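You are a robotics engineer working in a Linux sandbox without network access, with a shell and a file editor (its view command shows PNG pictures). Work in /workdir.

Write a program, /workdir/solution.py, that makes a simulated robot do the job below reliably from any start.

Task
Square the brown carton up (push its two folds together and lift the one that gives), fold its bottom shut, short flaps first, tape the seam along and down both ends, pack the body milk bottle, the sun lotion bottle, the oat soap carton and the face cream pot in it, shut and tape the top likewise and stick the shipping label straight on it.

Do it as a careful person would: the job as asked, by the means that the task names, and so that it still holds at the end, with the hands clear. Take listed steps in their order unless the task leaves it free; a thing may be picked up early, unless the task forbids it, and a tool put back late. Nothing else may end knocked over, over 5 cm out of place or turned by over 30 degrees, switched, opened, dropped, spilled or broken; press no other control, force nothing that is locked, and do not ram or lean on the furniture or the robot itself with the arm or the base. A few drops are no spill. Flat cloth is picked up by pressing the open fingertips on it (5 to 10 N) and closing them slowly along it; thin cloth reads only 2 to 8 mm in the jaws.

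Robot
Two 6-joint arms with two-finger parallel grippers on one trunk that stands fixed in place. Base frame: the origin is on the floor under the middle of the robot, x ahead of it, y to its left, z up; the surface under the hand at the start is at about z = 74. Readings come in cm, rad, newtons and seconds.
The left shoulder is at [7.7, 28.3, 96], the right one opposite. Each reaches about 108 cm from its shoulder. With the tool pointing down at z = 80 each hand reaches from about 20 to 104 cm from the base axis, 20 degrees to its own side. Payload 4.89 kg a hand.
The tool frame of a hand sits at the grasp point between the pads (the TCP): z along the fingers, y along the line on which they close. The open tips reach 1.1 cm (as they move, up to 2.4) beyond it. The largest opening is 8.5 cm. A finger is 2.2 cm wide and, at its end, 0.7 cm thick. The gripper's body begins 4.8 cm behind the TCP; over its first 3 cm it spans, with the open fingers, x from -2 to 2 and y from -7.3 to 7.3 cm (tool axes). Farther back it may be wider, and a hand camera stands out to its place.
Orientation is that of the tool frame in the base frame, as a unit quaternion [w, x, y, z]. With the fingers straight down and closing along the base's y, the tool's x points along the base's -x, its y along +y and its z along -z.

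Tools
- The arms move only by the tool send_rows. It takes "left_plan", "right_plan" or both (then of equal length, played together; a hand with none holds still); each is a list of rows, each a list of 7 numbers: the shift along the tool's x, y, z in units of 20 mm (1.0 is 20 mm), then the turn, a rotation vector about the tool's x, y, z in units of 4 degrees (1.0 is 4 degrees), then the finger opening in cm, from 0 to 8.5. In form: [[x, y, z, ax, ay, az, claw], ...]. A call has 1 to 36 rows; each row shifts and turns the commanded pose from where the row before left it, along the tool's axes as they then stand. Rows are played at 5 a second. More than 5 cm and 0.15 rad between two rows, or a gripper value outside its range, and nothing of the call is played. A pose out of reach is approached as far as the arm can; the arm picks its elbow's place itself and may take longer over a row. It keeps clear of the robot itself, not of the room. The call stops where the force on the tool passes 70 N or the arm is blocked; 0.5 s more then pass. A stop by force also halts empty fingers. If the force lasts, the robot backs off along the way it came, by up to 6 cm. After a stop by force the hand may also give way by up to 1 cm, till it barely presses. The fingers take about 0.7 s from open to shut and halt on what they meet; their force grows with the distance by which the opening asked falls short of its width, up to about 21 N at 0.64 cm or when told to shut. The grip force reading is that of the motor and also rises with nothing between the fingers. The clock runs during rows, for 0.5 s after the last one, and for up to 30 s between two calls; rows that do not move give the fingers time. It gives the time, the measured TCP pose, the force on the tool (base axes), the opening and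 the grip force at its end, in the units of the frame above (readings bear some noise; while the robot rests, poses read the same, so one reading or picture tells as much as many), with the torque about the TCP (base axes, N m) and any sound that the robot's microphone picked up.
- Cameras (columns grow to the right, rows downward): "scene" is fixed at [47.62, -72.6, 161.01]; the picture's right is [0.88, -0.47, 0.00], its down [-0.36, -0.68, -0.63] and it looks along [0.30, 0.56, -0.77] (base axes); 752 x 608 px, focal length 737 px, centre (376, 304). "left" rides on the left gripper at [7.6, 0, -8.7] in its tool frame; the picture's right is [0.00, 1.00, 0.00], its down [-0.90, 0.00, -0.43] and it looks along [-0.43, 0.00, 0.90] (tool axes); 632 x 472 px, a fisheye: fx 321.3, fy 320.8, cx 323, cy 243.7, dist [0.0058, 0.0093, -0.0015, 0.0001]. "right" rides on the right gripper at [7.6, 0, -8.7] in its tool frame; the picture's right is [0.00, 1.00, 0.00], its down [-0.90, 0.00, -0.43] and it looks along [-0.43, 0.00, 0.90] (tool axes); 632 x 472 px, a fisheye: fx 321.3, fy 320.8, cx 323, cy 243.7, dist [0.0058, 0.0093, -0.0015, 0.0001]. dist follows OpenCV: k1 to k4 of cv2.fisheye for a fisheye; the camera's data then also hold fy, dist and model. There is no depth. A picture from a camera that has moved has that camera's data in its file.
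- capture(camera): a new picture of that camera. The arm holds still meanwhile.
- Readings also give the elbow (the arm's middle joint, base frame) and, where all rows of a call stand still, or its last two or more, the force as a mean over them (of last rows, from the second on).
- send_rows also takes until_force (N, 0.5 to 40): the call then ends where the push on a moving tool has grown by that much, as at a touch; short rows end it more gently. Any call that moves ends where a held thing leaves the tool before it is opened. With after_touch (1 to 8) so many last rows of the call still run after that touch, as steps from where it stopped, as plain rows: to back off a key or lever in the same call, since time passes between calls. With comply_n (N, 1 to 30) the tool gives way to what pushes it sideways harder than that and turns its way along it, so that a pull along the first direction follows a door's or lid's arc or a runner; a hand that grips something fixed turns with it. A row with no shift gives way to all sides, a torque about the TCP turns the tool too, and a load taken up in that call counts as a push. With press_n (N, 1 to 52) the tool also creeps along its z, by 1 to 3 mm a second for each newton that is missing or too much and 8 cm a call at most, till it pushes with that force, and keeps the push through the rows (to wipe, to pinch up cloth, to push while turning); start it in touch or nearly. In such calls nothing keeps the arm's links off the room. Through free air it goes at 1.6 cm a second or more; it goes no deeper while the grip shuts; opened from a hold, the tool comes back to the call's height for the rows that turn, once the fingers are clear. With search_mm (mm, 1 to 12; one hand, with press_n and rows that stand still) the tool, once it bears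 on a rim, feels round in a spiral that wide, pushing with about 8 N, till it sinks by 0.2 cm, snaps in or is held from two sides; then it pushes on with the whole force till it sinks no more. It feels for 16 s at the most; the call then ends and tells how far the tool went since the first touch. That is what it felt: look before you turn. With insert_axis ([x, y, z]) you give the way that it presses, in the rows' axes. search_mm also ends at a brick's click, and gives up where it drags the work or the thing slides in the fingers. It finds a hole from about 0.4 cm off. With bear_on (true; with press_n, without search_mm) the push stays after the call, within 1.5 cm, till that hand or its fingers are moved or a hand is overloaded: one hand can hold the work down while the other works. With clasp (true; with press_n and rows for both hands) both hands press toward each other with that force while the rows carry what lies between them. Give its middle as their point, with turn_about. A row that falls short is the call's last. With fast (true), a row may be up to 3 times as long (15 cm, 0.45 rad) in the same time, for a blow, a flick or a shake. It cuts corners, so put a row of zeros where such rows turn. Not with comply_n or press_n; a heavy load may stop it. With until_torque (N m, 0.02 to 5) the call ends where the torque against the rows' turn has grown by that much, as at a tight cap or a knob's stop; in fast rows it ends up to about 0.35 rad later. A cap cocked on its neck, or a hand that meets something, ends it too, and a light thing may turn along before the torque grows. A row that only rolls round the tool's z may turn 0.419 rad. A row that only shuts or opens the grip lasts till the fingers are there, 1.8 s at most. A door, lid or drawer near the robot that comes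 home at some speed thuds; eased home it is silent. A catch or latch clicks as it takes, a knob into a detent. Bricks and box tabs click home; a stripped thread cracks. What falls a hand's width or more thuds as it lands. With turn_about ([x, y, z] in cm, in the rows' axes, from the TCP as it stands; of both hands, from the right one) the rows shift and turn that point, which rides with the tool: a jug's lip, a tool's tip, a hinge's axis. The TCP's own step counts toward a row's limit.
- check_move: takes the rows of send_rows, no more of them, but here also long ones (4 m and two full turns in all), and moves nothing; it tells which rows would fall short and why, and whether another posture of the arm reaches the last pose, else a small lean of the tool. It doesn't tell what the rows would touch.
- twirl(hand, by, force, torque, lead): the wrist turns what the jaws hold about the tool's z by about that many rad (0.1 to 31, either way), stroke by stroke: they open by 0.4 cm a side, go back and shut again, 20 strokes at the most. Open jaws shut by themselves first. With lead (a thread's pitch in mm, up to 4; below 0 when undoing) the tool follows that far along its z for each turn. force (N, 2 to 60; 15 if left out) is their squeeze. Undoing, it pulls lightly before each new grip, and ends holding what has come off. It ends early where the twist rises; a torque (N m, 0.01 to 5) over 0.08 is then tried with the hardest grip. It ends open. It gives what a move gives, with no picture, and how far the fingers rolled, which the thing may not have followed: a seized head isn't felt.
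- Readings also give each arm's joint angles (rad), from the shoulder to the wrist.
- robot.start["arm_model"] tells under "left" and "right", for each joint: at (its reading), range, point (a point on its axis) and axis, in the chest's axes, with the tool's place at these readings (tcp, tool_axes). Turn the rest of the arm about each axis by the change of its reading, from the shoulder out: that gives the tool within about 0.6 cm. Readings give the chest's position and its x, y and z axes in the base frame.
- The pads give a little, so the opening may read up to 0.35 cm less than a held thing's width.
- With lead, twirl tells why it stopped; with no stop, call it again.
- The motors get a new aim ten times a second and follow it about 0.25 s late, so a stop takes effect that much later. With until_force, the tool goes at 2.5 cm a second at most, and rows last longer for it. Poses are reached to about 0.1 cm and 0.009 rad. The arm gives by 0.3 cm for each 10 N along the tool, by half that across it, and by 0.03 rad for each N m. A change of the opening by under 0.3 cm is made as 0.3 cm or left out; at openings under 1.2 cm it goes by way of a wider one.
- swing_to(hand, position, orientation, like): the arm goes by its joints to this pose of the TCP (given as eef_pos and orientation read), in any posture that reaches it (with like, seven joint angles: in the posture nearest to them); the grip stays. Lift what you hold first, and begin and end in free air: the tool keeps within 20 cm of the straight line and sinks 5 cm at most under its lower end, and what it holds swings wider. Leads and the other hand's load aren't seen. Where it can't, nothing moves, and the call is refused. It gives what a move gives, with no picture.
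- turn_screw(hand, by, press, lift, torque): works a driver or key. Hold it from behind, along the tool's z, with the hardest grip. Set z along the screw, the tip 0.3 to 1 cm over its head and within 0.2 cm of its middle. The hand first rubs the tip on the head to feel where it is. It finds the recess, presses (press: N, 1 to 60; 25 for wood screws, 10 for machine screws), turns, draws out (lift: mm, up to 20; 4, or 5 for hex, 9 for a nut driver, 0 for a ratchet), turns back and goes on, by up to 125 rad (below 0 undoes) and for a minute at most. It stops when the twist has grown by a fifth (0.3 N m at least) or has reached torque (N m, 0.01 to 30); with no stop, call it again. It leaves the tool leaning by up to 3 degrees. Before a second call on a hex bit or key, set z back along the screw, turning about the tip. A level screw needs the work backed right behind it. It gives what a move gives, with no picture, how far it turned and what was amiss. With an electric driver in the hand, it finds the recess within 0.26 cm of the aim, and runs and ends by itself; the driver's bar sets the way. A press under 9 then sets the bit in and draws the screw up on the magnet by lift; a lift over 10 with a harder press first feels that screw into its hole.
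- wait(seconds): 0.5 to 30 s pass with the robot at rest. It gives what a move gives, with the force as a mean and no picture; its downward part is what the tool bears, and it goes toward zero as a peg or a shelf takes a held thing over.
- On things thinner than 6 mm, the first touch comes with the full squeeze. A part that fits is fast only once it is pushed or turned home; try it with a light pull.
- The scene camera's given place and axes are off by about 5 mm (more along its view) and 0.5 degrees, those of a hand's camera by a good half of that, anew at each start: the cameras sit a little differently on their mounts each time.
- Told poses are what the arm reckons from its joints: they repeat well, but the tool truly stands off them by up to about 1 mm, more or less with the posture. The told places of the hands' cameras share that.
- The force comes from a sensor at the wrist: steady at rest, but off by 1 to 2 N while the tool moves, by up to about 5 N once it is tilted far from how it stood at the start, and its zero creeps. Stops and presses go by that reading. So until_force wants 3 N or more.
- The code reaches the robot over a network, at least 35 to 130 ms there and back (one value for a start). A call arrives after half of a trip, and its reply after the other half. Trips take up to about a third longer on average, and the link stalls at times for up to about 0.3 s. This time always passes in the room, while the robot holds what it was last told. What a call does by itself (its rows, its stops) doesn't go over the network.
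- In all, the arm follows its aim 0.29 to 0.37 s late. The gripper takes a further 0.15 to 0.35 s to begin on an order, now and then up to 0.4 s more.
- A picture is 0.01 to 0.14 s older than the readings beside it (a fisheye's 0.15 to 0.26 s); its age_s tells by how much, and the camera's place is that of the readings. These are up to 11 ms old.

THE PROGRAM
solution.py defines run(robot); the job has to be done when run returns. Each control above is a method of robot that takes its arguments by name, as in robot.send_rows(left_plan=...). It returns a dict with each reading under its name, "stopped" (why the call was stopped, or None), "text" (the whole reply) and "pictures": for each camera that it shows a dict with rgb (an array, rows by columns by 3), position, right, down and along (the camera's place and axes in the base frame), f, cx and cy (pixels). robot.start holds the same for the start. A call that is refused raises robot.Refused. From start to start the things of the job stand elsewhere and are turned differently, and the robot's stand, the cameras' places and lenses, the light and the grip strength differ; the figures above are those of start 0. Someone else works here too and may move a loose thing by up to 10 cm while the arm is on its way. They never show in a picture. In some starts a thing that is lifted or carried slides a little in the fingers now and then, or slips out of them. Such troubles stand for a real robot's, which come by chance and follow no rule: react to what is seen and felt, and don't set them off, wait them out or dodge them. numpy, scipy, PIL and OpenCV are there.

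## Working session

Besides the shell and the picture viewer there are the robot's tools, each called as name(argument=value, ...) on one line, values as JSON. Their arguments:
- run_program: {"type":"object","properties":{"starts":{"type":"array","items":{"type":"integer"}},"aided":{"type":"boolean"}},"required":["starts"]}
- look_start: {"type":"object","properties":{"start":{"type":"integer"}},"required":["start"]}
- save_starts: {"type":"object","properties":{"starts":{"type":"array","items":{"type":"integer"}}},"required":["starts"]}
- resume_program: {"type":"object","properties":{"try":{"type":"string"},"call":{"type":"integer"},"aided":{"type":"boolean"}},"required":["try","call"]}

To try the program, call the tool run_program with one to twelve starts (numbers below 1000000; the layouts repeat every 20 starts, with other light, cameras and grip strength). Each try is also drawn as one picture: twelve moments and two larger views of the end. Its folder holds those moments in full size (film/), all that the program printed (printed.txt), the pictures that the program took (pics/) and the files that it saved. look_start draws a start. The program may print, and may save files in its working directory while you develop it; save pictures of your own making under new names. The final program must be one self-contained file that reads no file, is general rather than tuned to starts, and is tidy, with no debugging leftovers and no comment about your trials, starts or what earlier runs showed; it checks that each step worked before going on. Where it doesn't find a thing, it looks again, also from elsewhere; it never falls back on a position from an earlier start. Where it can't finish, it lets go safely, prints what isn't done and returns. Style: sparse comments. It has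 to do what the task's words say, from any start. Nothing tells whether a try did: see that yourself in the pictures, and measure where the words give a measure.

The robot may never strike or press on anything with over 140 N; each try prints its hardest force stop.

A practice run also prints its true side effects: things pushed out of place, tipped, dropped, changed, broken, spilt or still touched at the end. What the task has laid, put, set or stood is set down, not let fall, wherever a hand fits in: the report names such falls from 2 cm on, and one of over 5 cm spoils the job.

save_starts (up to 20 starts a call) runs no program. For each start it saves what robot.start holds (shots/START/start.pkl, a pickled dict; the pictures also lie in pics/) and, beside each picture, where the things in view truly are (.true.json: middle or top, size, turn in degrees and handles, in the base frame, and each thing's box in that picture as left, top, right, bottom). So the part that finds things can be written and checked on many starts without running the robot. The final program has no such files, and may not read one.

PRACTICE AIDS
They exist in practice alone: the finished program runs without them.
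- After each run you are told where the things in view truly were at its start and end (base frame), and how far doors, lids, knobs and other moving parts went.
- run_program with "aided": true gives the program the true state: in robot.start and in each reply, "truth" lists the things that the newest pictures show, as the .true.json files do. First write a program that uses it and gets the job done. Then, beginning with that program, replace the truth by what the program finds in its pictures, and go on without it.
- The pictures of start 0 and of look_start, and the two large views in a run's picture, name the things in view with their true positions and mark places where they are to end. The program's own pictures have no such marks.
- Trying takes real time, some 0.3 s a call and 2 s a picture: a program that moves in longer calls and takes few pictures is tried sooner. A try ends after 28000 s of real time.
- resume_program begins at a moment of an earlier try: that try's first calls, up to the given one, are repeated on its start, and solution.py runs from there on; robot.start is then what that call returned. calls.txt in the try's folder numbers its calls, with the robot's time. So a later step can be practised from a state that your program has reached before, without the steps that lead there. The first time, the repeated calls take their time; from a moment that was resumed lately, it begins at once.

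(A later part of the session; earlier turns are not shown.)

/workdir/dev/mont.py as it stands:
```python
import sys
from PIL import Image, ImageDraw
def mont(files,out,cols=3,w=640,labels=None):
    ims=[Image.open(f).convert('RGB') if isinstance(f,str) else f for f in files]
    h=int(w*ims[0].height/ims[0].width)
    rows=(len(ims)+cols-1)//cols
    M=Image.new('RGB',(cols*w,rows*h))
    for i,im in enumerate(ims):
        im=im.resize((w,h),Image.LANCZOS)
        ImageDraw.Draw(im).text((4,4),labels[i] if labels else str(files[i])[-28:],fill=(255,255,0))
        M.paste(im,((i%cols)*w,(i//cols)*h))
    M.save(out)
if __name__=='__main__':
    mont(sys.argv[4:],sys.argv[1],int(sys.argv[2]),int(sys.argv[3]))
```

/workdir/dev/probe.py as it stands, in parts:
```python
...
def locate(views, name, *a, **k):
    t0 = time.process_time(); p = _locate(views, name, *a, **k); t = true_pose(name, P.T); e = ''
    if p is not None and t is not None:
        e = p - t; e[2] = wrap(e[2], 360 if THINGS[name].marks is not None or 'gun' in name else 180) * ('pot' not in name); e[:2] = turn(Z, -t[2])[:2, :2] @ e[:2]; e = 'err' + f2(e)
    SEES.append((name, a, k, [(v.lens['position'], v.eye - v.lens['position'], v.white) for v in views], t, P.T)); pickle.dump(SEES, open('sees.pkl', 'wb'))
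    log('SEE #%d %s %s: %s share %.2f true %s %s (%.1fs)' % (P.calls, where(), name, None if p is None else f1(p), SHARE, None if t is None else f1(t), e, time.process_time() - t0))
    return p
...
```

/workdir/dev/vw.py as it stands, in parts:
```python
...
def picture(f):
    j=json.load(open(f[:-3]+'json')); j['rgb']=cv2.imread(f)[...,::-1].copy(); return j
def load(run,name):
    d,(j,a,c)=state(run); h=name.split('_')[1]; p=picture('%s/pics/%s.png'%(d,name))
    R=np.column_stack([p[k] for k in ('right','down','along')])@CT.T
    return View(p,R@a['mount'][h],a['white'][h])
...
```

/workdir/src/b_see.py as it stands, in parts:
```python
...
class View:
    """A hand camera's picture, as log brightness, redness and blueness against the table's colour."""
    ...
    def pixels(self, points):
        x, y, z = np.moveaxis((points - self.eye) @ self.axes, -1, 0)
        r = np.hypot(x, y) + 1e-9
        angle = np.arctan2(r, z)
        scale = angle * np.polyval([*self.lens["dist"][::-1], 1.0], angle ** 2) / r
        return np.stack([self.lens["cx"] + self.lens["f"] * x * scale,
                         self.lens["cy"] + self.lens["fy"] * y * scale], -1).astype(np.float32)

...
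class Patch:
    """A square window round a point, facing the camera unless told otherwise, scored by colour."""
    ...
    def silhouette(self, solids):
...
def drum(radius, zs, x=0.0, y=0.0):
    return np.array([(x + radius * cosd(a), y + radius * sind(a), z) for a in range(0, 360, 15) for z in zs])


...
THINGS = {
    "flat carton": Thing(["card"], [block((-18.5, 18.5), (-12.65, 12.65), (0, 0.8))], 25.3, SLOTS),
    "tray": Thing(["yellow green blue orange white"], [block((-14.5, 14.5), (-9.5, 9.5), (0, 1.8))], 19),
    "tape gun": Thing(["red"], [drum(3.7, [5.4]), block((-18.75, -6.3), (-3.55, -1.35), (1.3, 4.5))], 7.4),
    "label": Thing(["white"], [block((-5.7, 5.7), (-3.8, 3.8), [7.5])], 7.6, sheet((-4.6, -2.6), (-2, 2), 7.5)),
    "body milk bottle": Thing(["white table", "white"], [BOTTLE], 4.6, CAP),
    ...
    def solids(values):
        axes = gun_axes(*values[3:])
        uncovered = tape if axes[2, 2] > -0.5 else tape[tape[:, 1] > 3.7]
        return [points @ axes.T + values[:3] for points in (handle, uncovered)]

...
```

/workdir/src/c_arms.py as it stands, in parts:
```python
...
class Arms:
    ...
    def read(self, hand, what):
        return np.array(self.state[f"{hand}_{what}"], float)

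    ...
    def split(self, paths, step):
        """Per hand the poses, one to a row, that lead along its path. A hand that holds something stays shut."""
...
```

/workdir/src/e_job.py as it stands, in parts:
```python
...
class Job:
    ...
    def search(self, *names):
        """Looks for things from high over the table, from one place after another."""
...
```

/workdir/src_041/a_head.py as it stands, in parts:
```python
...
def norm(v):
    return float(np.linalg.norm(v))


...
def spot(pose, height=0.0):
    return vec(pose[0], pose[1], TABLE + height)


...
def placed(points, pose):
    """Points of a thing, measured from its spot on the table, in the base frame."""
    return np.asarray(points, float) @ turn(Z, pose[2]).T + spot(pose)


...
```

run_program(starts=[112,15,18,19,3,9], aided=true)

```text
start 112: the program ran to its end; ended at 855 s after 442 calls; force stops 0; side effects: ship soap was dropped, not set down; oat soap carton was let fall 17 cm into its place; picture: runs/046_start112/film.png
truly, at the start (base frame, cm): brown carton middle [68.0, 2.2, 74.2], turned -66.0 degrees; body milk bottle middle [74.5, 43.0, 75.7], turned 27.0 degrees; brown carton inside top [63.9, 0.4, 81.8], turned -66.0 degrees; sun lotion bottle middle [82.0, 46.8, 75.7], turned 27.0 degrees; oat soap carton middle [80.9, 30.5, 75.9], turned 27.0 degrees; face cream pot middle [88.4, 34.3, 76.4], turned 27.0 degrees; shipping label middle [69.8, -46.6, 81.5], turned -110.0 degrees; brown carton back bottom flap middle [66.0, -15.1, 75.1], turned to 0.0 degrees (shut 90.0, open 0.0); brown carton front bottom flap middle [59.9, -1.4, 74.2], turned to 0.0 degrees (shut 90.0, open 0.0); brown carton right bottom flap middle [67.8, -18.1, 74.4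], turned to -0.0 degrees (shut 90.0, open 0.0); brown carton left bottom flap middle [58.8, 2.0, 74.8], turned to 0.0 degrees (shut 90.0, open 0.0); brown carton back wall middle [74.1, -11.5, 75.1], turned to 178.0 degrees (shut 90.0, open 0.0); brown carton right wall middle [75.5, -14.7, 74.4], turned to 2.0 degrees (shut 90.0, open 0.0); brown carton left wall middle [66.6, 5.4, 74.8], turned to 2.0 degrees (shut 90.0, open 0.0); yellow kit tray middle [81.3, 39.0, 74.9], turned 27.0 degrees; brown carton back top flap middle [82.2, -7.9, 75.1], turned to 0.0 degrees (shut 90.0, open 0.0)
truly, at the end (base frame, cm): brown carton middle [65.2, -8.0, 79.2], turned 159.0 degrees; shipping label middle [69.8, -46.6, 81.5], turned -110.0 degrees; brown carton right top flap middle [60.8, 2.0, 83.9], turned to 90.0 degrees (shut 90.0, open 0.0); brown carton left top flap middle [74.5, -3.5, 83.9], turned to 90.0 degrees (shut 90.0, open 0.0); brown carton back top flap middle [68.8, 3.0, 84.3], turned to 90.3 degrees (shut 90.0, open 0.0); brown carton front top flap middle [66.6, -4.5, 84.3], turned to 90.2 degrees (shut 90.0, open 0.0); brown carton right wall middle [57.2, 3.3, 79.2], turned to 87.5 degrees (shut 90.0, open 0.0); brown carton left wall middle [78.1, -4.7, 79.2], turned to 87.5 degrees (shut 90.0, open 0.0); brown carton back wall middle [70.1, 6.5, 79.2], turned to 92.5 degrees (shut 90.0, open 0.0); red tape gun middle [79.9, -28.1, 76.9], turned -1.0 degrees; leaflet middle [108.6, -7.3, 87.3], turned -92.0 degrees
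truly, parts that move: brown carton back bottom flap turns from 90 (shut) to 0 (open) degrees: 0 at the start, 0 to 90.3 on the way, 90 at the end; brown carton front bottom flap turns from 90 (shut) to 0 (open) degrees: 0 at the start, 0 to 90.3 on the way, 90 at the end; brown carton right bottom flap turns from 90 (shut) to 0 (open) degrees: -0 at the start, -0.8 to 149.7 on the way, 89.7 at the end; brown carton left bottom flap turns from 90 (shut) to 0 (open) degrees: 0 at the start, -0.2 to 148.6 on the way, 89.7 at the end; brown carton back wall turns from 90 (shut) to 0 (open) degrees: 178 at the start, 45.5 to 178 on the way, 92.5 at the end; brown carton right wall turns from 90 (shut) to 0 (open) degrees: 2 at the start, 2 to 134.5 on the way, 87.5 at the end; brown carton left wall turns from 90 (shut) to 0 (open) degrees: 2 at the start, 2 to 134.5 on the way, 87.5 at the end; brown carton back top flap turns from 90 (shut) to 0 (open) degrees: 0 at the start, -106.2 to 90.3 on the way, 90.3 at the end
Trying again: the thing slipped out of the fingers
Trying again: the thing slipped out of the fingers
Trying again: the thing slipped out of the fingers

start 15: the program ran to its end; ended at 891 s after 434 calls; force stops 0; side effects: none; picture: runs/046_start15/film.png
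truly, at the start (base frame, cm): brown carton middle [68.7, 20.7, 74.2], turned -86.0 degrees; body milk bottle middle [74.7, 42.4, 75.7], turned -179.0 degrees; brown carton inside top [64.3, 20.4, 81.8], turned -86.0 degrees; sun lotion bottle middle [66.3, 42.2, 75.7], turned -179.0 degrees; oat soap carton middle [74.5, 56.4, 75.9], turned -179.0 degrees; face cream pot middle [66.1, 56.3, 76.4], turned -179.0 degrees; shipping label middle [61.3, -32.3, 81.5], turned -108.0 degrees; red tape gun middle [74.5, -11.4, 76.9], turned -7.0 degrees; brown carton back bottom flap middle [60.8, 5.1, 75.1], turned to 0.0 degrees (shut 90.0, open 0.0); brown carton back wall middle [69.7, 5.7, 75.1], turned to 178.0 degrees (shut 90.0, open 0.0); yellow kit tray middle [70.4, 48.8, 74.9], turned -179.0 degrees; brown carton back top flap middle [78.6, 6.3, 75.1], turned to 0.0 degrees (shut 90.0, open 0.0); label feeder middle [63.6, -33.1, 77.7], turned -108.0 degrees; brown carton front bottom flap middle [59.9, 20.1, 74.2], turned to 0.0 degrees (shut 90.0, open 0.0); brown carton left bottom flap middle [60.0, 23.6, 74.8], turned to 0.0 degrees (shut 90.0, open 0.0); brown carton left wall middle [68.5, 24.2, 74.8], turned to 2.0 degrees (shut 90.0, open 0.0)
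truly, at the end (base frame, cm): brown carton middle [57.4, 1.2, 79.2], turned 159.0 degrees; shipping label middle [61.3, -32.3, 81.5], turned -108.0 degrees; brown carton left top flap middle [66.7, 5.7, 83.9], turned to 90.0 degrees (shut 90.0, open 0.0); brown carton right top flap middle [53.1, 11.3, 83.9], turned to 90.0 degrees (shut 90.0, open 0.0); brown carton front top flap middle [58.8, 4.8, 84.3], turned to 90.2 degrees (shut 90.0, open 0.0); brown carton back top flap middle [61.0, 12.2, 84.3], turned to 90.3 degrees (shut 90.0, open 0.0); brown carton left wall middle [70.4, 4.5, 79.2], turned to 87.5 degrees (shut 90.0, open 0.0); brown carton right wall middle [49.5, 12.5, 79.2], turned to 87.5 degrees (shut 90.0, open 0.0); brown carton back wall middle [62.4, 15.8, 79.2], turned to 92.5 degrees (shut 90.0, open 0.0); red tape gun middle [74.9, -11.0, 76.9], turned -7.0 degrees; leaflet middle [106.0, 13.6, 87.3], turned -87.0 degrees; label feeder middle [63.6, -33.1, 77.7], turned -108.0 degrees
truly, parts that move: brown carton back bottom flap turns from 90 (shut) to 0 (open) degrees: 0 at the start, 0 to 90.4 on the way, 90 at the end; brown carton back wall turns from 90 (shut) to 0 (open) degrees: 178 at the start, 45 to 178 on the way, 92.5 at the end; brown carton back top flap turns from 90 (shut) to 0 (open) degrees: 0 at the start, -106 to 90.3 on the way, 90.3 at the end; brown carton front bottom flap turns from 90 (shut) to 0 (open) degrees: 0 at the start, 0 to 90.4 on the way, 90 at the end; brown carton left bottom flap turns from 90 (shut) to 0 (open) degrees: 0 at the start, 0 to 151.1 on the way, 89.7 at the end; brown carton left wall turns from 90 (shut) to 0 (open) degrees: 2 at the start, 2 to 135 on the way, 87.5 at the end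; brown carton left top flap turns from 90 (shut) to 0 (open) degrees: 0 at the start, 0 to 146.6 on the way, 90 at the end; brown carton front top flap turns from 90 (shut) to 0 (open) degrees: 0 at the start, -106 to 90.3 on the way, 90.2 at the end
Trying again: the thing slipped out of the fingers
Trying again: the thing slipped out of the fingers

start 18: the program ran to its end; ended at 896 s after 428 calls; force stops 0; side effects: none; picture: runs/046_start18/film.png
truly, at the start (base frame, cm): brown carton middle [54.8, 6.2, 74.2], turned -90.0 degrees; body milk bottle middle [53.1, 27.8, 75.7], turned 111.0 degrees; brown carton inside top [50.3, 6.2, 81.8], turned -90.0 degrees; sun lotion bottle middle [50.1, 35.7, 75.7], turned 111.0 degrees; oat soap carton middle [66.2, 32.9, 75.9], turned 111.0 degrees; face cream pot middle [63.2, 40.7, 76.4], turned 111.0 degrees; shipping label middle [56.3, -44.0, 81.5], turned -90.0 degrees; yellow kit tray middle [57.7, 34.1, 74.9], turned 111.0 degrees; brown carton back wall middle [54.8, -8.8, 75.1], turned to 178.0 degrees (shut 90.0, open 0.0); brown carton back top flap middle [63.7, -8.8, 75.1], turned to 0.0 degrees (shut 90.0, open 0.0); brown carton back bottom flap middle [45.9, -8.8, 75.1], turned to 0.0 degrees (shut 90.0, open 0.0); brown carton left wall middle [54.8, 9.7, 74.8], turned to 2.0 degrees (shut 90.0, open 0.0); brown carton front top flap middle [63.7, 6.2, 74.2], turned to 0.0 degrees (shut 90.0, open 0.0); brown carton front bottom flap middle [45.9, 6.2, 74.2], turned to 0.0 degrees (shut 90.0, open 0.0); red tape gun middle [56.8, -29.5, 76.9], turned 0.0 degrees; brown carton left top flap middle [63.3, 9.7, 74.8], turned to 0.0 degrees (shut 90.0, open 0.0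)
truly, at the end (base frame, cm): brown carton middle [56.7, -6.5, 79.2], turned 160.0 degrees; shipping label middle [56.3, -44.0, 81.5], turned -90.0 degrees; brown carton left top flap middle [65.9, -1.9, 83.9], turned to 90.0 degrees (shut 90.0, open 0.0); brown carton right top flap middle [52.2, 3.5, 83.9], turned to 90.1 degrees (shut 90.0, open 0.0); brown carton front top flap middle [58.0, -2.9, 84.3], turned to 90.2 degrees (shut 90.0, open 0.0); brown carton back top flap middle [60.1, 4.5, 84.3], turned to 90.3 degrees (shut 90.0, open 0.0); brown carton right wall middle [48.6, 4.7, 79.2], turned to 87.6 degrees (shut 90.0, open 0.0); brown carton left wall middle [69.6, -3.1, 79.2], turned to 87.6 degrees (shut 90.0, open 0.0); brown carton back wall middle [61.5, 8.1, 79.2], turned to 92.4 degrees (shut 90.0, open 0.0); leaflet middle [94.8, -4.0, 87.3], turned -90.0 degrees; red tape gun middle [57.0, -29.3, 76.9], turned 0.0 degrees; yellow kit tray middle [57.5, 34.6, 74.9], turned 111.0 degrees
truly, parts that move: brown carton back wall turns from 90 (shut) to 0 (open) degrees: 178 at the start, 45 to 178 on the way, 92.4 at the end; brown carton back top flap turns from 90 (shut) to 0 (open) degrees: 0 at the start, -105.5 to 90.3 on the way, 90.3 at the end; brown carton back bottom flap turns from 90 (shut) to 0 (open) degrees: 0 at the start, 0 to 90.4 on the way, 90 at the end; brown carton left wall turns from 90 (shut) to 0 (open) degrees: 2 at the start, 2 to 135 on the way, 87.6 at the end; brown carton front top flap turns from 90 (shut) to 0 (open) degrees: 0 at the start, -105.8 to 90.3 on the way, 90.2 at the end; brown carton front bottom flap turns from 90 (shut) to 0 (open) degrees: 0 at the start, 0 to 90.3 on the way, 90 at the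 end; brown carton left top flap turns from 90 (shut) to 0 (open) degrees: 0 at the start, 0 to 146.8 on the way, 90 at the end; brown carton left bottom flap turns from 90 (shut) to 0 (open) degrees: 0 at the start, -0.2 to 149 on the way, 89.7 at the end
Trying again: the thing slipped out of the fingers
Trying again: the thing slipped out of the fingers

start 19: the program ran to its end; ended at 612 s after 336 calls; force stops 0; side effects: ship orange was dropped, not set down; sun lotion bottle was let fall 16 cm into its place; picture: runs/046_start19/film.png
truly, at the start (base frame, cm): brown carton middle [54.8, 6.2, 74.2], turned -90.0 degrees; body milk bottle middle [60.8, 31.9, 75.7], turned 95.0 degrees; brown carton inside top [50.3, 6.2, 81.8], turned -90.0 degrees; sun lotion bottle middle [60.1, 40.3, 75.7], turned 95.0 degrees; oat soap carton middle [74.8, 33.2, 75.9], turned 95.0 degrees; face cream pot middle [74.1, 41.6, 76.4], turned 95.0 degrees; shipping label middle [56.3, -44.0, 81.5], turned -90.0 degrees; yellow kit tray middle [67.0, 36.7, 74.9], turned 95.0 degrees; brown carton back wall middle [54.8, -8.8, 75.1], turned to 178.0 degrees (shut 90.0, open 0.0); brown carton right wall middle [54.8, -12.3, 74.4], turned to 2.0 degrees (shut 90.0, open 0.0); brown carton back top flap middle [63.7, -8.8, 75.1], turned to 0.0 degrees (shut 90.0, open 0.0); brown carton back bottom flap middle [45.9, -8.8, 75.1], turned to 0.0 degrees (shut 90.0, open 0.0); brown carton right top flap middle [63.3, -12.3, 74.4], turned to -0.0 degrees (shut 90.0, open 0.0); brown carton right bottom flap middle [46.3, -12.3, 74.4], turned to -0.0 degrees (shut 90.0, open 0.0); red tape gun middle [56.8, -29.5, 76.9], turned 0.0 degrees; brown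 carton front top flap middle [63.7, 6.2, 74.2], turned to 0.0 degrees (shut 90.0, open 0.0)
truly, at the end (base frame, cm): brown carton middle [58.7, -6.9, 79.2], turned 158.0 degrees; body milk bottle middle [57.5, 1.2, 76.0], turned -21.0 degrees; brown carton inside top [61.5, 0.2, 74.8], turned 158.0 degrees; sun lotion bottle middle [80.9, 30.4, 78.1], turned -39.0 degrees; oat soap carton middle [74.8, 33.2, 75.9], turned 95.0 degrees; face cream pot middle [74.1, 41.6, 76.4], turned 95.0 degrees; shipping label middle [56.3, -44.0, 81.5], turned -90.0 degrees; brown carton front top flap middle [57.4, -10.0, 86.2], turned to -59.8 degrees (shut 90.0, open 0.0); brown carton right top flap middle [50.8, 4.4, 87.7], turned to 0.1 degrees (shut 90.0, open 0.0); brown carton left top flap middle [71.6, -3.7, 87.7], turned to 0.0 degrees (shut 90.0, open 0.0); brown carton back top flap middle [64.9, 10.7, 86.2], turned to -61.0 degrees (shut 90.0, open 0.0); brown carton left wall middle [71.6, -3.7, 79.2], turned to 87.5 degrees (shut 90.0, open 0.0); brown carton right wall middle [50.8, 4.5, 79.2], turned to 87.5 degrees (shut 90.0, open 0.0); brown carton back wall middle [63.7, 7.6, 79.2], turned to 92.5 degrees (shut 90.0, open 0.0); brown carton front bottom flap middle [60.1, -3.4, 74.2], turned to 90.1 degrees (shut 90.0, open 0.0); brown carton left bottom flap middle [68.0, -2.5, 74.6], turned to 89.8 degrees (shut 90.0, open 0.0)
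truly, parts that move: brown carton back wall turns from 90 (shut) to 0 (open) degrees: 178 at the start, 45 to 178 on the way, 92.5 at the end; brown carton right wall turns from 90 (shut) to 0 (open) degrees: 2 at the start, 2 to 135 on the way, 87.5 at the end; brown carton back top flap turns from 90 (shut) to 0 (open) degrees: 0 at the start, -105.9 to 2.3 on the way, -61 at the end; brown carton back bottom flap turns from 90 (shut) to 0 (open) degrees: 0 at the start, 0 to 90.3 on the way, 90.1 at the end; brown carton right top flap turns from 90 (shut) to 0 (open) degrees: -0 at the start, -0 to 0.1 on the way, 0.1 at the end; brown carton right bottom flap turns from 90 (shut) to 0 (open) degrees: -0 at the start, -0 to 149.6 on the way, 89.8 at the end; brown carton front top flap turns from 90 (shut) to 0 (open) degrees: 0 at the start, -104.2 to 3.3 on the way, -59.8 at the end; brown carton left wall turns from 90 (shut) to 0 (open) degrees: 2 at the start, 2 to 135 on the way, 87.5 at the end
Trying again: the thing slipped out of the fingers
Trying again: the thing slipped out of the fingers
Trying again: the arm keeps stopping
Trying again: the carton doesn't stand as it should
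Could not pack the sun lotion bottle: the arm keeps stopping.
Not done: pack the sun lotion bottle; pack the oat soap carton; pack the face cream pot; fold the top's short flaps; fold the top's long flaps; tape the top; put the tape gun back; stick the label on; take the hands away.

start 3: the program ran to its end; ended at 803 s after 397 calls; force stops 0; side effects: ship soap was dropped, not set down; ship pot was dropped, not set down; oat soap carton was let fall 19 cm into its place; face cream pot was let fall 15 cm into its place; picture: runs/046_start3/film.png
truly, at the start (base frame, cm): brown carton middle [64.4, 21.7, 74.2], turned -34.0 degrees; body milk bottle middle [69.8, 50.4, 75.7], turned 83.0 degrees; brown carton inside top [62.0, 18.0, 81.8], turned -34.0 degrees; sun lotion bottle middle [70.7, 58.8, 75.7], turned 83.0 degrees; oat soap carton middle [83.7, 48.8, 75.9], turned 83.0 degrees; face cream pot middle [84.7, 57.2, 76.4], turned 83.0 degrees; shipping label middle [60.2, -33.0, 81.5], turned -95.0 degrees; red tape gun middle [65.8, -13.5, 76.9], turned 23.0 degrees; brown carton back bottom flap middle [72.0, 6.0, 75.1], turned to 0.0 degrees (shut 90.0, open 0.0); brown carton front bottom flap middle [59.5, 14.3, 74.2], turned to 0.0 degrees (shut 90.0, open 0.0); brown carton left bottom flap middle [56.8, 16.6, 74.8], turned to 0.0 degrees (shut 90.0, open 0.0); brown carton left top flap middle [66.2, 30.8, 74.8], turned to 0.0 degrees (shut 90.0, open 0.0); yellow kit tray middle [76.8, 53.9, 74.9], turned 83.0 degrees; brown carton back wall middle [76.9, 13.4, 75.1], turned to 178.0 degrees (shut 90.0, open 0.0); brown carton left wall middle [61.5, 23.7, 74.8], turned to 2.0 degrees (shut 90.0, open 0.0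); brown carton front top flap middle [69.3, 29.1, 74.2], turned to 0.0 degrees (shut 90.0, open 0.0)
truly, at the end (base frame, cm): brown carton middle [57.4, 3.4, 79.2], turned 159.0 degrees; shipping label middle [60.2, -33.0, 81.5], turned -95.0 degrees; brown carton right top flap middle [52.9, 13.5, 83.9], turned to 90.0 degrees (shut 90.0, open 0.0); brown carton left top flap middle [66.6, 8.0, 83.9], turned to 90.0 degrees (shut 90.0, open 0.0); brown carton back top flap middle [60.8, 14.4, 84.3], turned to 90.3 degrees (shut 90.0, open 0.0); brown carton front top flap middle [58.7, 7.0, 84.3], turned to 90.3 degrees (shut 90.0, open 0.0); brown carton right wall middle [49.3, 14.7, 79.2], turned to 87.4 degrees (shut 90.0, open 0.0); brown carton left wall middle [70.2, 6.8, 79.2], turned to 87.4 degrees (shut 90.0, open 0.0); brown carton back wall middle [62.2, 18.0, 79.2], turned to 92.6 degrees (shut 90.0, open 0.0); red tape gun middle [65.9, -13.6, 76.9], turned 25.0 degrees; leaflet middle [102.7, 12.1, 87.3], turned -109.0 degrees
truly, parts that move: brown carton back bottom flap turns from 90 (shut) to 0 (open) degrees: 0 at the start, -0.1 to 90.4 on the way, 90 at the end; brown carton front bottom flap turns from 90 (shut) to 0 (open) degrees: 0 at the start, -0.1 to 90.3 on the way, 90 at the end; brown carton left bottom flap turns from 90 (shut) to 0 (open) degrees: 0 at the start, -0.1 to 150.5 on the way, 89.7 at the end; brown carton left top flap turns from 90 (shut) to 0 (open) degrees: 0 at the start, 0 to 146.3 on the way, 90 at the end; brown carton back wall turns from 90 (shut) to 0 (open) degrees: 178 at the start, 45 to 178 on the way, 92.6 at the end; brown carton left wall turns from 90 (shut) to 0 (open) degrees: 2 at the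 start, 2 to 135 on the way, 87.4 at the end; brown carton front top flap turns from 90 (shut) to 0 (open) degrees: 0 at the start, -106.2 to 90.3 on the way, 90.3 at the end; brown carton back top flap turns from 90 (shut) to 0 (open) degrees: 0 at the start, -105.6 to 90.3 on the way, 90.3 at the end
Trying again: the thing slipped out of the fingers
Trying again: the thing slipped out of the fingers

start 9: the program ran to its end; ended at 969 s after 476 calls; force stops 0; side effects: none; picture: runs/046_start9/film.png
truly, at the start (base frame, cm): brown carton middle [57.1, 3.0, 74.2], turned -88.0 degrees; body milk bottle middle [53.7, 43.9, 75.7], turned 20.0 degrees; brown carton inside top [52.7, 2.9, 81.8], turned -88.0 degrees; sun lotion bottle middle [61.7, 46.7, 75.7], turned 20.0 degrees; oat soap carton middle [58.4, 30.6, 75.9], turned 20.0 degrees; face cream pot middle [66.3, 33.5, 76.4], turned 20.0 degrees; shipping label middle [57.6, -44.8, 81.5], turned -101.0 degrees; brown carton back top flap middle [66.4, -11.7, 75.1], turned to 0.0 degrees (shut 90.0, open 0.0); red tape gun middle [63.9, -29.9, 76.9], turned -1.0 degrees; brown carton back wall middle [57.5, -12.0, 75.1], turned to 178.0 degrees (shut 90.0, open 0.0); yellow kit tray middle [59.9, 39.1, 74.9], turned 20.0 degrees; brown carton back bottom flap middle [48.7, -12.2, 75.1], turned to 0.0 degrees (shut 90.0, open 0.0); brown carton front top flap middle [66.0, 3.2, 74.2], turned to 0.0 degrees (shut 90.0, open 0.0); brown carton left top flap middle [65.5, 6.7, 74.8], turned to 0.0 degrees (shut 90.0, open 0.0); label feeder middle [60.1, -45.2, 77.7], turned -101.0 degrees; brown carton left wall middle [57.0, 6.5, 74.8], turned to 2.0 degrees (shut 90.0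, open 0.0)
truly, at the end (base frame, cm): brown carton middle [57.6, -7.3, 79.2], turned 160.0 degrees; shipping label middle [57.6, -44.8, 81.5], turned -101.0 degrees; brown carton right top flap middle [53.1, 2.7, 83.9], turned to 90.0 degrees (shut 90.0, open 0.0); brown carton left top flap middle [66.8, -2.6, 83.9], turned to 90.0 degrees (shut 90.0, open 0.0); brown carton back top flap middle [61.0, 3.8, 84.3], turned to 90.3 degrees (shut 90.0, open 0.0); brown carton front top flap middle [59.0, -3.7, 84.3], turned to 90.2 degrees (shut 90.0, open 0.0); brown carton right wall middle [49.5, 3.8, 79.2], turned to 87.5 degrees (shut 90.0, open 0.0); brown carton left wall middle [70.5, -3.8, 79.2], turned to 87.5 degrees (shut 90.0, open 0.0); brown carton back wall middle [62.3, 7.3, 79.2], turned to 92.5 degrees (shut 90.0, open 0.0); leaflet middle [100.1, -9.5, 87.3], turned -93.0 degrees; red tape gun middle [64.1, -29.8, 76.9], turned 0.0 degrees; yellow kit tray middle [59.9, 39.1, 74.9], turned 19.0 degrees
truly, parts that move: brown carton back top flap turns from 90 (shut) to 0 (open) degrees: 0 at the start, -105.1 to 90.3 on the way, 90.3 at the end; brown carton back wall turns from 90 (shut) to 0 (open) degrees: 178 at the start, 45 to 178 on the way, 92.5 at the end; brown carton back bottom flap turns from 90 (shut) to 0 (open) degrees: 0 at the start, 0 to 90.4 on the way, 90 at the end; brown carton front top flap turns from 90 (shut) to 0 (open) degrees: 0 at the start, -106.6 to 90.3 on the way, 90.2 at the end; brown carton left top flap turns from 90 (shut) to 0 (open) degrees: 0 at the start, 0 to 146.3 on the way, 90 at the end; brown carton left wall turns from 90 (shut) to 0 (open) degrees: 2 at the start, 2 to 135 on the way, 87.5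 at the end; brown carton left bottom flap turns from 90 (shut) to 0 (open) degrees: 0 at the start, -0.4 to 149.2 on the way, 89.7 at the end; brown carton front bottom flap turns from 90 (shut) to 0 (open) degrees: 0 at the start, 0 to 90.3 on the way, 90 at the end
Trying again: the thing slipped out of the fingers
Trying again: there was no room beside the body milk bottle
Trying again: the thing slipped out of the fingers
Trying again: the thing slipped out of the fingers
```

```bash
cd /workdir; for s in 112 15 18 19 3 9; do echo == $s; sed -n '/^STEP 11 /,/^STEP 15 /p' runs/046_start$s/log.txt | grep -v '^  #' | grep -v '^FIT\|^STEP\|None heard thud' | grep -v 'SEE.*share 0.[89].*err(.\?0\.[0-4].*' | sed 's/the commanded pose.*heard//; s/body milk/milk/g; s/ yaw / y/g; s/ tilt / t/g' | cut -c1-210; done
```

```text
== 112
DROP #227 pack:656 row 5 of 22 at (82.4 46.0 97.4) gap 0.0
LANDED milk (62.1 0.9 76.0) y-20 t90; sun lotio (82.4 46.9 75.7) y33 t90; oat soap  (80.9 30.5 75.9) y27 t0; face crea (88.4 34.3 76.4) y27 t0
SEE #241 is_packed:640 sun lotion bottle: None share 0.55 true (82.9 46.1 123.0)  (0.0s)
DROP #284 pack:656 row 16 of 18 at (64.8 -2.2 94.4) gap 0.0
LANDED milk (59.2 1.9 76.1) y-19 t90; sun lotio (73.2 -3.1 76.0) y-15 t90; oat soap  (65.2 -2.1 76.1) y-18 t5; face crea (88.4 34.3 76.4) y27 t0
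SEE #305 find:114 face cream pot: (88.4 34.5 -170.8) share 0.73 true (88.4 34.3 117.0) err(0.22 -0.11 0.00) (0.0s)
SEE #308 take:606 face cream pot: (88.4 34.3 -177.6) share 0.73 true (88.4 34.3 117.0) err(0.02 0.03 0.00) (0.0s)
DROP #316 pack:656 row 6 of 20 at (86.6 31.2 97.3) gap 0.0
LANDED milk (59.2 1.9 76.1) y-19 t90; sun lotio (73.2 -3.1 76.0) y-15 t90; oat soap  (65.2 -2.1 76.1) y-18 t5; face crea (86.6 31.2 76.4) y30 t0
SEE #330 is_packed:640 face cream pot: None share 0.55 true (86.6 31.2 120.0)  (0.0s)
SEE #333 find:114 face cream pot: (86.6 31.4 168.3) share 0.59 true (86.6 31.2 120.0) err(0.19 -0.15 0.00) (0.0s)
SEE #336 take:606 face cream pot: (86.6 31.2 -158.2) share 0.74 true (86.6 31.2 120.0) err(0.04 -0.01 0.00) (0.1s)
SEE #350 is_packed:640 face cream pot: (66.4 -3.7 -157.0) share 0.69 true (66.6 -3.1 120.0) err(-0.40 0.51 0.00) (0.1s)
== 15
DROP #254 take:619 row 3 of 3 at (74.5 56.5 80.0) gap 0.0
LANDED milk (54.0 10.2 76.0) y156 t90; sun lotio (67.6 6.1 76.0) y177 t90; oat soap  (74.5 56.4 75.9) y-179 t0; face crea (66.1 56.3 76.4) y-179 t0
SEE #268 is_packed:640 oat soap carton: None share 0.55 true (74.5 56.4 -89.0)  (0.0s)
SEE #303 take:606 face cream pot: (66.2 56.6 -154.3) share 0.74 true (66.1 56.3 -89.0) err(-0.31 0.10 -0.00) (0.1s)
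DROP #310 take:619 row 3 of 3 at (66.2 56.6 80.9) gap 0.0
LANDED milk (53.1 10.7 76.0) y149 t90; sun lotio (67.6 6.1 76.0) y177 t90; oat soap  (59.0 6.5 75.9) y159 t0; face crea (66.1 56.3 76.4) y-179 t0
SEE #324 is_packed:640 face cream pot: None share 0.55 true (66.1 56.3 -89.0)  (0.0s)
SEE #327 find:114 face cream pot: (66.2 56.8 -168.9) share 0.72 true (66.1 56.3 -89.0) err(-0.45 0.07 -0.00) (0.1s)
SEE #330 take:606 face cream pot: (66.1 56.6 -170.6) share 0.74 true (66.1 56.3 -89.0) err(-0.28 0.05 -0.00) (0.0s)
SEE #344 is_packed:640 face cream pot: (58.8 5.6 -156.1) share 0.74 true (58.9 6.3 -89.0) err(0.72 -0.14 -0.00) (0.0s)
== 18
DROP #249 pack:656 row 6 of 28 at (66.0 31.3 97.4) gap 0.0
LANDED milk (54.8 1.6 76.0) y-19 t90; sun lotio (66.9 -2.3 76.0) y-18 t90; oat soap  (65.9 31.2 75.9) y108 t0; face crea (63.2 40.7 76.4) y111 t0
SEE #263 is_packed:640 oat soap carton: None share 0.55 true (65.9 31.2 -162.0)  (0.0s)
SEE #295 find:114 face cream pot: (62.9 41.3 -165.7) share 0.78 true (62.9 41.3 -159.0) err(-0.00 -0.01 -0.00) (0.1s)
SEE #298 take:606 face cream pot: (63.1 41.5 -156.0) share 0.76 true (62.9 41.3 -159.0) err(-0.25 -0.13 0.00) (0.0s)
DROP #306 pack:656 row 7 of 20 at (62.2 34.4 97.3) gap 0.0
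LANDED milk (51.4 3.0 76.0) y-24 t90; sun lotio (66.9 -2.3 76.0) y-18 t90; oat soap  (57.9 -1.5 75.9) y-19 t0; face crea (62.1 34.1 76.4) y109 t0
SEE #320 is_packed:640 face cream pot: None share 0.55 true (62.1 34.1 -161.0)  (0.0s)
SEE #323 find:114 face cream pot: (62.2 34.3 -166.3) share 0.71 true (62.1 34.1 -161.0) err(-0.15 -0.19 -0.00) (0.0s)
SEE #326 take:606 face cream pot: (62.3 34.2 -176.8) share 0.71 true (62.1 34.1 -161.0) err(-0.20 -0.09 -0.00) (0.0s)
SEE #340 is_packed:640 face cream pot: (57.5 -2.5 -157.3) share 0.71 true (57.8 -1.8 -161.0) err(0.48 0.52 0.00) (0.1s)
== 19
DROP #198 pack:656 row 5 of 26 at (61.5 32.0 97.3) gap 0.0
LANDED milk (60.9 32.0 75.7) y91 t90; sun lotio (60.1 40.3 75.7) y95 t90; oat soap  (74.8 33.2 75.9) y95 t0; face crea (74.1 41.6 76.4) y95 t0
SEE #212 is_packed:640 milk bottle: None share 0.55 true (61.9 32.0 -179.0)  (0.0s)
DROP #250 pack:656 row 14 of 26 at (62.6 19.1 97.3) gap 0.0
LANDED milk (57.5 1.2 76.0) y-21 t90; sun lotio (80.9 30.4 78.1) y-39 t90; oat soap  (74.8 33.2 75.9) y95 t0; face crea (74.1 41.6 76.4) y95 t0
SEE #264 is_packed:640 sun lotion bottle: None share 0.55 true (80.3 29.6 51.0)  (0.0s)
SEE #267 find:114 sun lotion bottle: None share 0.55 true (80.3 29.6 51.0)  (0.0s)
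SEE #271 search:102 sun lotion bottle: (60.6 -30.8 -3.0) share 0.74 true (80.3 29.6 51.0) err(-59.34 -22.79 -54.02) (0.3s)
SEE #274 find:114 sun lotion bottle: (47.1 -31.8 174.1) share 0.68 true (80.3 29.6 51.0) err(-68.62 -12.86 123.11) (0.1s)
SEE #277 take:606 sun lotion bottle: (47.5 -32.0 -4.0) share 0.68 true (80.3 29.6 51.0) err(-68.47 -13.29 -55.05) (0.1s)
SEE #313 is_packed:640 sun lotion bottle: None share 0.55 true (80.3 29.6 51.0)  (0.0s)
SEE #316 find:114 sun lotion bottle: (47.1 -32.0 -0.6) share 0.81 true (80.3 29.6 51.0) err(-68.83 -12.99 -51.63) (0.1s)
SEE #319 take:606 sun lotion bottle: (47.4 -32.0 1.4) share 0.84 true (80.3 29.6 51.0) err(-68.58 -13.24 -49.60) (0.1s)
END call 336, 612 s
== 3
DROP #263 pack:656 row 18 of 24 at (64.8 15.4 97.4) gap 0.0
LANDED milk (54.0 12.2 76.0) y-21 t90; sun lotio (67.6 7.3 76.1) y-18 t90; oat soap  (60.6 7.1 76.1) y-31 t176; face crea (84.7 57.2 76.4) y83 t0
SEE #284 find:114 face cream pot: (84.8 57.4 -157.5) share 0.79 true (84.7 57.2 173.0) err(-0.12 -0.17 0.00) (0.1s)
SEE #287 take:606 face cream pot: (79.1 54.0 -155.8) share 0.55 true (78.9 53.5 177.0) err(-0.17 -0.48 0.00) (0.0s)
SEE #290 take:606 face cream pot: (79.1 53.8 -156.3) share 0.73 true (78.9 53.5 177.0) err(-0.21 -0.30 0.00) (0.0s)
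DROP #298 pack:656 row 20 of 22 at (59.2 8.4 94.6) gap 0.0
LANDED milk (53.4 12.4 76.0) y-25 t90; sun lotio (67.6 7.3 76.0) y-18 t90; oat soap  (60.6 7.1 76.1) y-31 t176; face crea (57.1 10.5 78.4) y87 t40
SEE #312 is_packed:640 face cream pot: (56.6 10.6 -178.3) share 0.77 true (57.1 10.5 177.0) err(0.48 -0.12 0.00) (0.1s)
== 9
DROP #191 pack:656 row 5 of 20 at (54.0 43.1 97.4) gap 0.0
LANDED milk (58.5 45.7 76.4) y-159 t90; sun lotio (62.5 47.0 75.7) y21 t90; oat soap  (58.4 30.6 75.9) y20 t0; face crea (66.3 33.5 76.4) y20 t0
SEE #205 is_packed:640 milk bottle: None share 0.55 true (58.1 46.6 -69.0)  (0.0s)
SEE #208 find:114 milk bottle: (58.7 44.5 109.4) share 0.90 true (58.1 46.6 -69.0) err(2.21 -0.29 178.37) (0.2s)
SEE #211 take:606 milk bottle: (59.0 44.1 111.6) share 0.90 true (58.1 46.6 -69.0) err(2.65 -0.06 -179.36) (0.1s)
SEE #231 is_packed:640 milk bottle: None share 0.55 true (53.6 45.4 -69.0)  (0.0s)
SEE #234 find:114 milk bottle: (54.2 43.4 110.4) share 0.96 true (53.6 45.4 -69.0) err(2.14 -0.24 179.42) (0.2s)
SEE #237 take:606 milk bottle: (54.4 43.2 111.7) share 0.93 true (53.6 45.4 -69.0) err(2.37 -0.13 -179.29) (0.2s)
SEE #251 is_packed:640 milk bottle: (57.7 -0.8 -109.0) share 0.97 true (58.6 1.3 -110.0) err(2.35 -0.12 1.02) (0.1s)
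DROP #269 pack:656 row 4 of 22 at (62.9 46.1 93.9) gap 0.0
LANDED milk (58.3 0.4 75.9) y160 t90; sun lotio (62.9 46.8 75.7) y17 t90; oat soap  (58.4 30.7 75.9) y19 t0; face crea (66.3 33.5 76.4) y19 t0
SEE #283 is_packed:640 sun lotion bottle: None share 0.55 true (63.2 45.8 107.0)  (0.0s)
SEE #339 find:114 face cream pot: (66.2 33.6 -178.5) share 0.71 true (66.3 33.5 109.0) err(0.11 0.04 0.00) (0.0s)
SEE #342 take:606 face cream pot: (66.5 33.6 -155.7) share 0.70 true (66.3 33.5 109.0) err(0.07 -0.19 -0.00) (0.1s)
DROP #350 pack:656 row 6 of 18 at (65.7 30.1 97.3) gap 0.0
LANDED milk (54.9 1.7 76.0) y156 t90; sun lotio (67.7 -2.8 76.0) y-18 t90; oat soap  (60.7 -2.2 76.1) y-19 t5; face crea (65.7 29.9 76.4) y10 t0
SEE #364 is_packed:640 face cream pot: None share 0.55 true (65.7 29.9 100.0)  (0.0s)
SEE #367 find:114 face cream pot: (65.8 29.9 -159.5) share 0.63 true (65.7 29.9 100.0) err(0.04 -0.08 -0.00) (0.1s)
SEE #370 take:606 face cream pot: (65.8 30.0 -161.1) share 0.68 true (65.7 29.9 100.0) err(0.07 -0.07 -0.00) (0.0s)
SEE #384 is_packed:640 face cream pot: (59.0 -2.9 -179.2) share 0.70 true (59.3 -2.1 102.0) err(-0.75 0.50 0.00) (0.1s)
```

```bash
cd /workdir; cat dev/vw.py; ls dev; grep -h "^SEE" runs/04[0-6]*/log.txt | awk '{n=$0; sub(/^SEE #[0-9]+ /,"",n); split(n,a,": "); w=a[1]; sub(/:[0-9]+/,"",w); match($0,/share [0-9.]+/); s=substr($0,RSTART+6,4)+0; if(index($0,": None")==0){c[w]++; t[w]+=s; if(!(w in m)||s<m[w])m[w]=s} else none[w]++} END{for(w in c) printf "%-40s n=%d mean %.2f min %.2f none %d\n",w,c[w],t[w]/c[w],m[w],none[w]}' | sort
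```

```text
import sys, pickle, time, json, base64, glob; sys.path.insert(0,'/workdir/dev')
for f in ('a_head','b_see','c_arms'): exec(open('/workdir/src/%s.py'%f).read())
np.set_printoptions(precision=2, suppress=True, linewidth=200)
CT=np.column_stack([[0,1,0],[-0.903,0,-0.43],[-0.43,0,0.903]])
def state(run,step=None):
    d=glob.glob('/workdir/runs/%s*'%run)[0]; fs=sorted(glob.glob(d+'/state_*.txt'))
    return d,pickle.loads(base64.b64decode(open(fs[-1] if step is None else d+'/state_%02d.txt'%step).read()))
def picture(f):
    j=json.load(open(f[:-3]+'json')); j['rgb']=cv2.imread(f)[...,::-1].copy(); return j
def load(run,name):
    d,(j,a,c)=state(run); h=name.split('_')[1]; p=picture('%s/pics/%s.png'%(d,name))
    R=np.column_stack([p[k] for k in ('right','down','along')])@CT.T
    return View(p,R@a['mount'][h],a['white'][h])
def score_img(v,c): return np.clip(128+120*likeness(v.tone,c),0,255).astype(np.uint8)
base.py
build.sh
cam.py
cfg.sh
common.py
dbg.py
dry.py
dry2.py
dry3.py
fake.py
filt.py
geo.py
insp.py
k1.py
k2.py
k3.py
kin.py
last.sh
lay.py
layouts.pkl
lg.sh
mont.py
moved.py
p1.py
probe.py
t1.py
t10.py
t11.py
t12.py
t13.py
t14.py
t15.py
t16.py
t17.py
t18.py
t19.py
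t2.py
t20.py
t21.py
t22.py
t23.py
t24.py
t25.py
t3.py
t4.py
t5.py
t6.py
t7.py
t8.py
t9.py
v1.py
v2.py
v3.py
v4.py
v5.py
v6.py
vg.py
vw.py
drag_clear face cream pot                n=1 mean 0.81 min 0.81 none 0
drag_clear oat soap carton               n=1 mean 0.86 min 0.86 none 0
drag_clear sun lotion bottle             n=1 mean 0.81 min 0.81 none 0
find body milk bottle                    n=29 mean 0.95 min 0.90 none 0
find face cream pot                      n=29 mean 0.76 min 0.59 none 0
find label                               n=15 mean 0.87 min 0.85 none 0
find oat soap carton                     n=30 mean 0.92 min 0.85 none 0
find sun lotion bottle                   n=30 mean 0.89 min 0.68 none 1
find tape gun                            n=75 mean 0.83 min 0.75 none 6
is_packed body milk bottle               n=6 mean 0.97 min 0.96 none 3
is_packed face cream pot                 n=5 mean 0.72 min 0.69 none 4
is_packed oat soap carton                n=5 mean 0.98 min 0.97 none 2
is_packed sun lotion bottle              n=5 mean 0.94 min 0.87 none 4
pack body milk bottle                    n=20 mean 0.97 min 0.96 none 0
pack face cream pot                      n=19 mean 0.71 min 0.68 none 0
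pack oat soap carton                     n=19 mean 0.98 min 0.97 none 0
pack sun lotion bottle                   n=20 mean 0.93 min 0.87 none 0
search flat carton                       n=119 mean 0.95 min 0.94 none 0
search label                             n=42 mean 0.83 min 0.71 none 0
search sun lotion bottle                 n=1 mean 0.74 min 0.74 none 0
search tape gun                          n=119 mean 0.74 min 0.55 none 38
search tray                              n=119 mean 0.86 min 0.81 none 0
take body milk bottle                    n=29 mean 0.93 min 0.90 none 0
take face cream pot                      n=31 mean 0.73 min 0.55 none 0
take oat soap carton                     n=31 mean 0.94 min 0.91 none 0
take sun lotion bottle                   n=30 mean 0.91 min 0.68 none 0
take_gun tape gun                        n=75 mean 0.86 min 0.68 none 0
```

```bash
cd /workdir; cat > dev/ev.py <<'E'
import sys; sys.path.insert(0,'/workdir/dev')
exec(open('/workdir/dev/vw.py').read())
def cases(pattern,name):
    for d in sorted(glob.glob('/workdir/runs/'+pattern)):
        try: S=pickle.load(open(d+'/sees.pkl','rb'))
        except Exception: continue
        J={f:np.array(json.load(open(f))['position']) for f in sorted(glob.glob(d+'/pics/*.json')) if 'scene' not in f and 'true' not in f}
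        last=''
        for nm,a,k,vs,t,T in S:
            fs=[]
            for pos,sh,wh in vs:
                c=[f for f in J if norm(J[f]-pos)<0.012 and f>=last]
                if not c: break
                fs.append(c[0])
            if len(fs)<len(vs): continue
            last=min(fs)
            if nm==name: yield d.split('/')[-1]+':'+fs[0].split('/')[-1][:3],[View(picture(f[:-4]+'png'),sh,wh) for f,(p,sh,wh) in zip(fs,vs)],a,k,t
E
cat > dev/ev_pot.py <<'E'
exec(open('/workdir/dev/ev.py').read())
name='face cream pot'; M={'lid':[drum(2.7,(3.2,4.4))],'all':[drum(2.7,(0.4,4.4))],'mid':[drum(2.7,(1.4,4.4))]}
R={m:[] for m in M}
for tag,views,a,k,t in cases('04[0126]*',name):
    if t is None: continue
    inside=a[1] in (8,11)
    for m in M:
        THINGS[name]=THINGS[name]._replace(solids=M[m]); p=locate(views,name,*a,**k)
        R[m].append((inside,SHARE,np.nan if p is None else norm((p-t)[:2])))
for m in M:
    r=np.array(R[m])
    for i in (0,1):
        q=r[r[:,0]==i]; print(m,i,len(q),'share',np.percentile(q[:,1],[0,10,50]),'err',np.nanpercentile(q[:,2],[50,90,100]),'none',np.isnan(q[:,2]).sum())
E
python3 dev/ev_pot.py
```

```text
lid 0 61 share [0.55 0.66 0.74] err [0.24 0.44 0.51] none 0
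lid 1 28 share [0.55 0.55 0.71] err [0.69 0.8  0.9 ] none 4
all 0 61 share [0.55 0.61 0.67] err [0.18 0.31 0.37] none 2
all 1 28 share [0.55 0.55 0.76] err [1.24 1.33 1.47] none 4
mid 0 61 share [0.55 0.63 0.69] err [0.19 0.32 0.38] none 2
mid 1 28 share [0.55 0.55 0.75] err [1.08 1.18 1.35] none 4
```

```bash
cd /workdir; grep -c "search.*tape gun: None" runs/04[0-6]*/log.txt | grep -v ":0"; python3 dev/mont.py view/m102.png 2 632 runs/044_start2/pics/00[34]_*.png runs/044_start2/pics/00[5-9]_*.png 2>&1 | tail -1; ls runs/044_start2/pics | head -14 | tr '\n' ' '
```

```text
runs/041_start22/log.txt:2
runs/041_start5/log.txt:9
runs/042_start102/log.txt:6
runs/042_start5/log.txt:9
runs/043_start2/log.txt:2
runs/043_start3/log.txt:1
runs/044_start2/log.txt:6
runs/046_start3/log.txt:3
000_left.json 000_left.png 000_right.json 000_right.png 000_scene.json 000_scene.png 003_left.json 003_left.png 004_right.json 004_right.png 008_left.json 008_left.png 009_right.json 009_right.png 
```

```bash
cd /workdir; cat > dev/ev_show.py <<'E'
exec(open('/workdir/dev/ev.py').read())
pattern,name,lo,out=sys.argv[1],sys.argv[2],float(sys.argv[3]),[]
for tag,views,a,k,t in cases(pattern,name):
    if t is None or (len(sys.argv)>4 and len(views)!=int(sys.argv[4])): continue
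    p=locate(views,name,*a,**k)
    if SHARE>lo or a[1]==11: continue
    th=THINGS[name]; reach=np.hypot(*np.vstack(th.solids)[:,:2].T).max(); row=[]
    for v in views:
        P=Patch(v,spot(t,th.solids[0][:,2].max()),1.3*reach+2,th.looks[0])
        im=cv2.cvtColor(np.clip(128+120*P.score,0,255).astype(np.uint8),cv2.COLOR_GRAY2BGR)
        cv2.drawContours(im,cv2.findContours(P.silhouette([placed(s,t) for s in th.solids]),cv2.RETR_LIST,cv2.CHAIN_APPROX_NONE)[0],-1,(0,0,255))
        raw=cv2.remap(v.lens['rgb'][...,::-1].copy(),v.pixels(P.grid),None,cv2.INTER_LINEAR); cv2.putText(raw,'%s %.2f'%(tag[4:],SHARE),(2,12),0,0.4,(0,255,255)); row+=[raw,im]
    out.append(np.hstack(row))
print(len(out)); n=3 if out[0].shape[1]<400 else 2
out=out[::max(1,len(out)//(3*n))][:3*n]; out+=[out[0]*0]*(-len(out)%n)
cv2.imwrite('/workdir/view/ev.png',np.vstack([np.hstack(out[i:i+n]) for i in range(0,len(out),n)]))
E
python3 dev/ev_show.py '04[0126]*' 'face cream pot' 0.68 && cp view/ev.png view/ev_pot.png; python3 dev/ev_show.py '04[2-6]*' 'tape gun' 0.58 2 && cp view/ev.png view/ev_gun.png
```

```text
12
27
```

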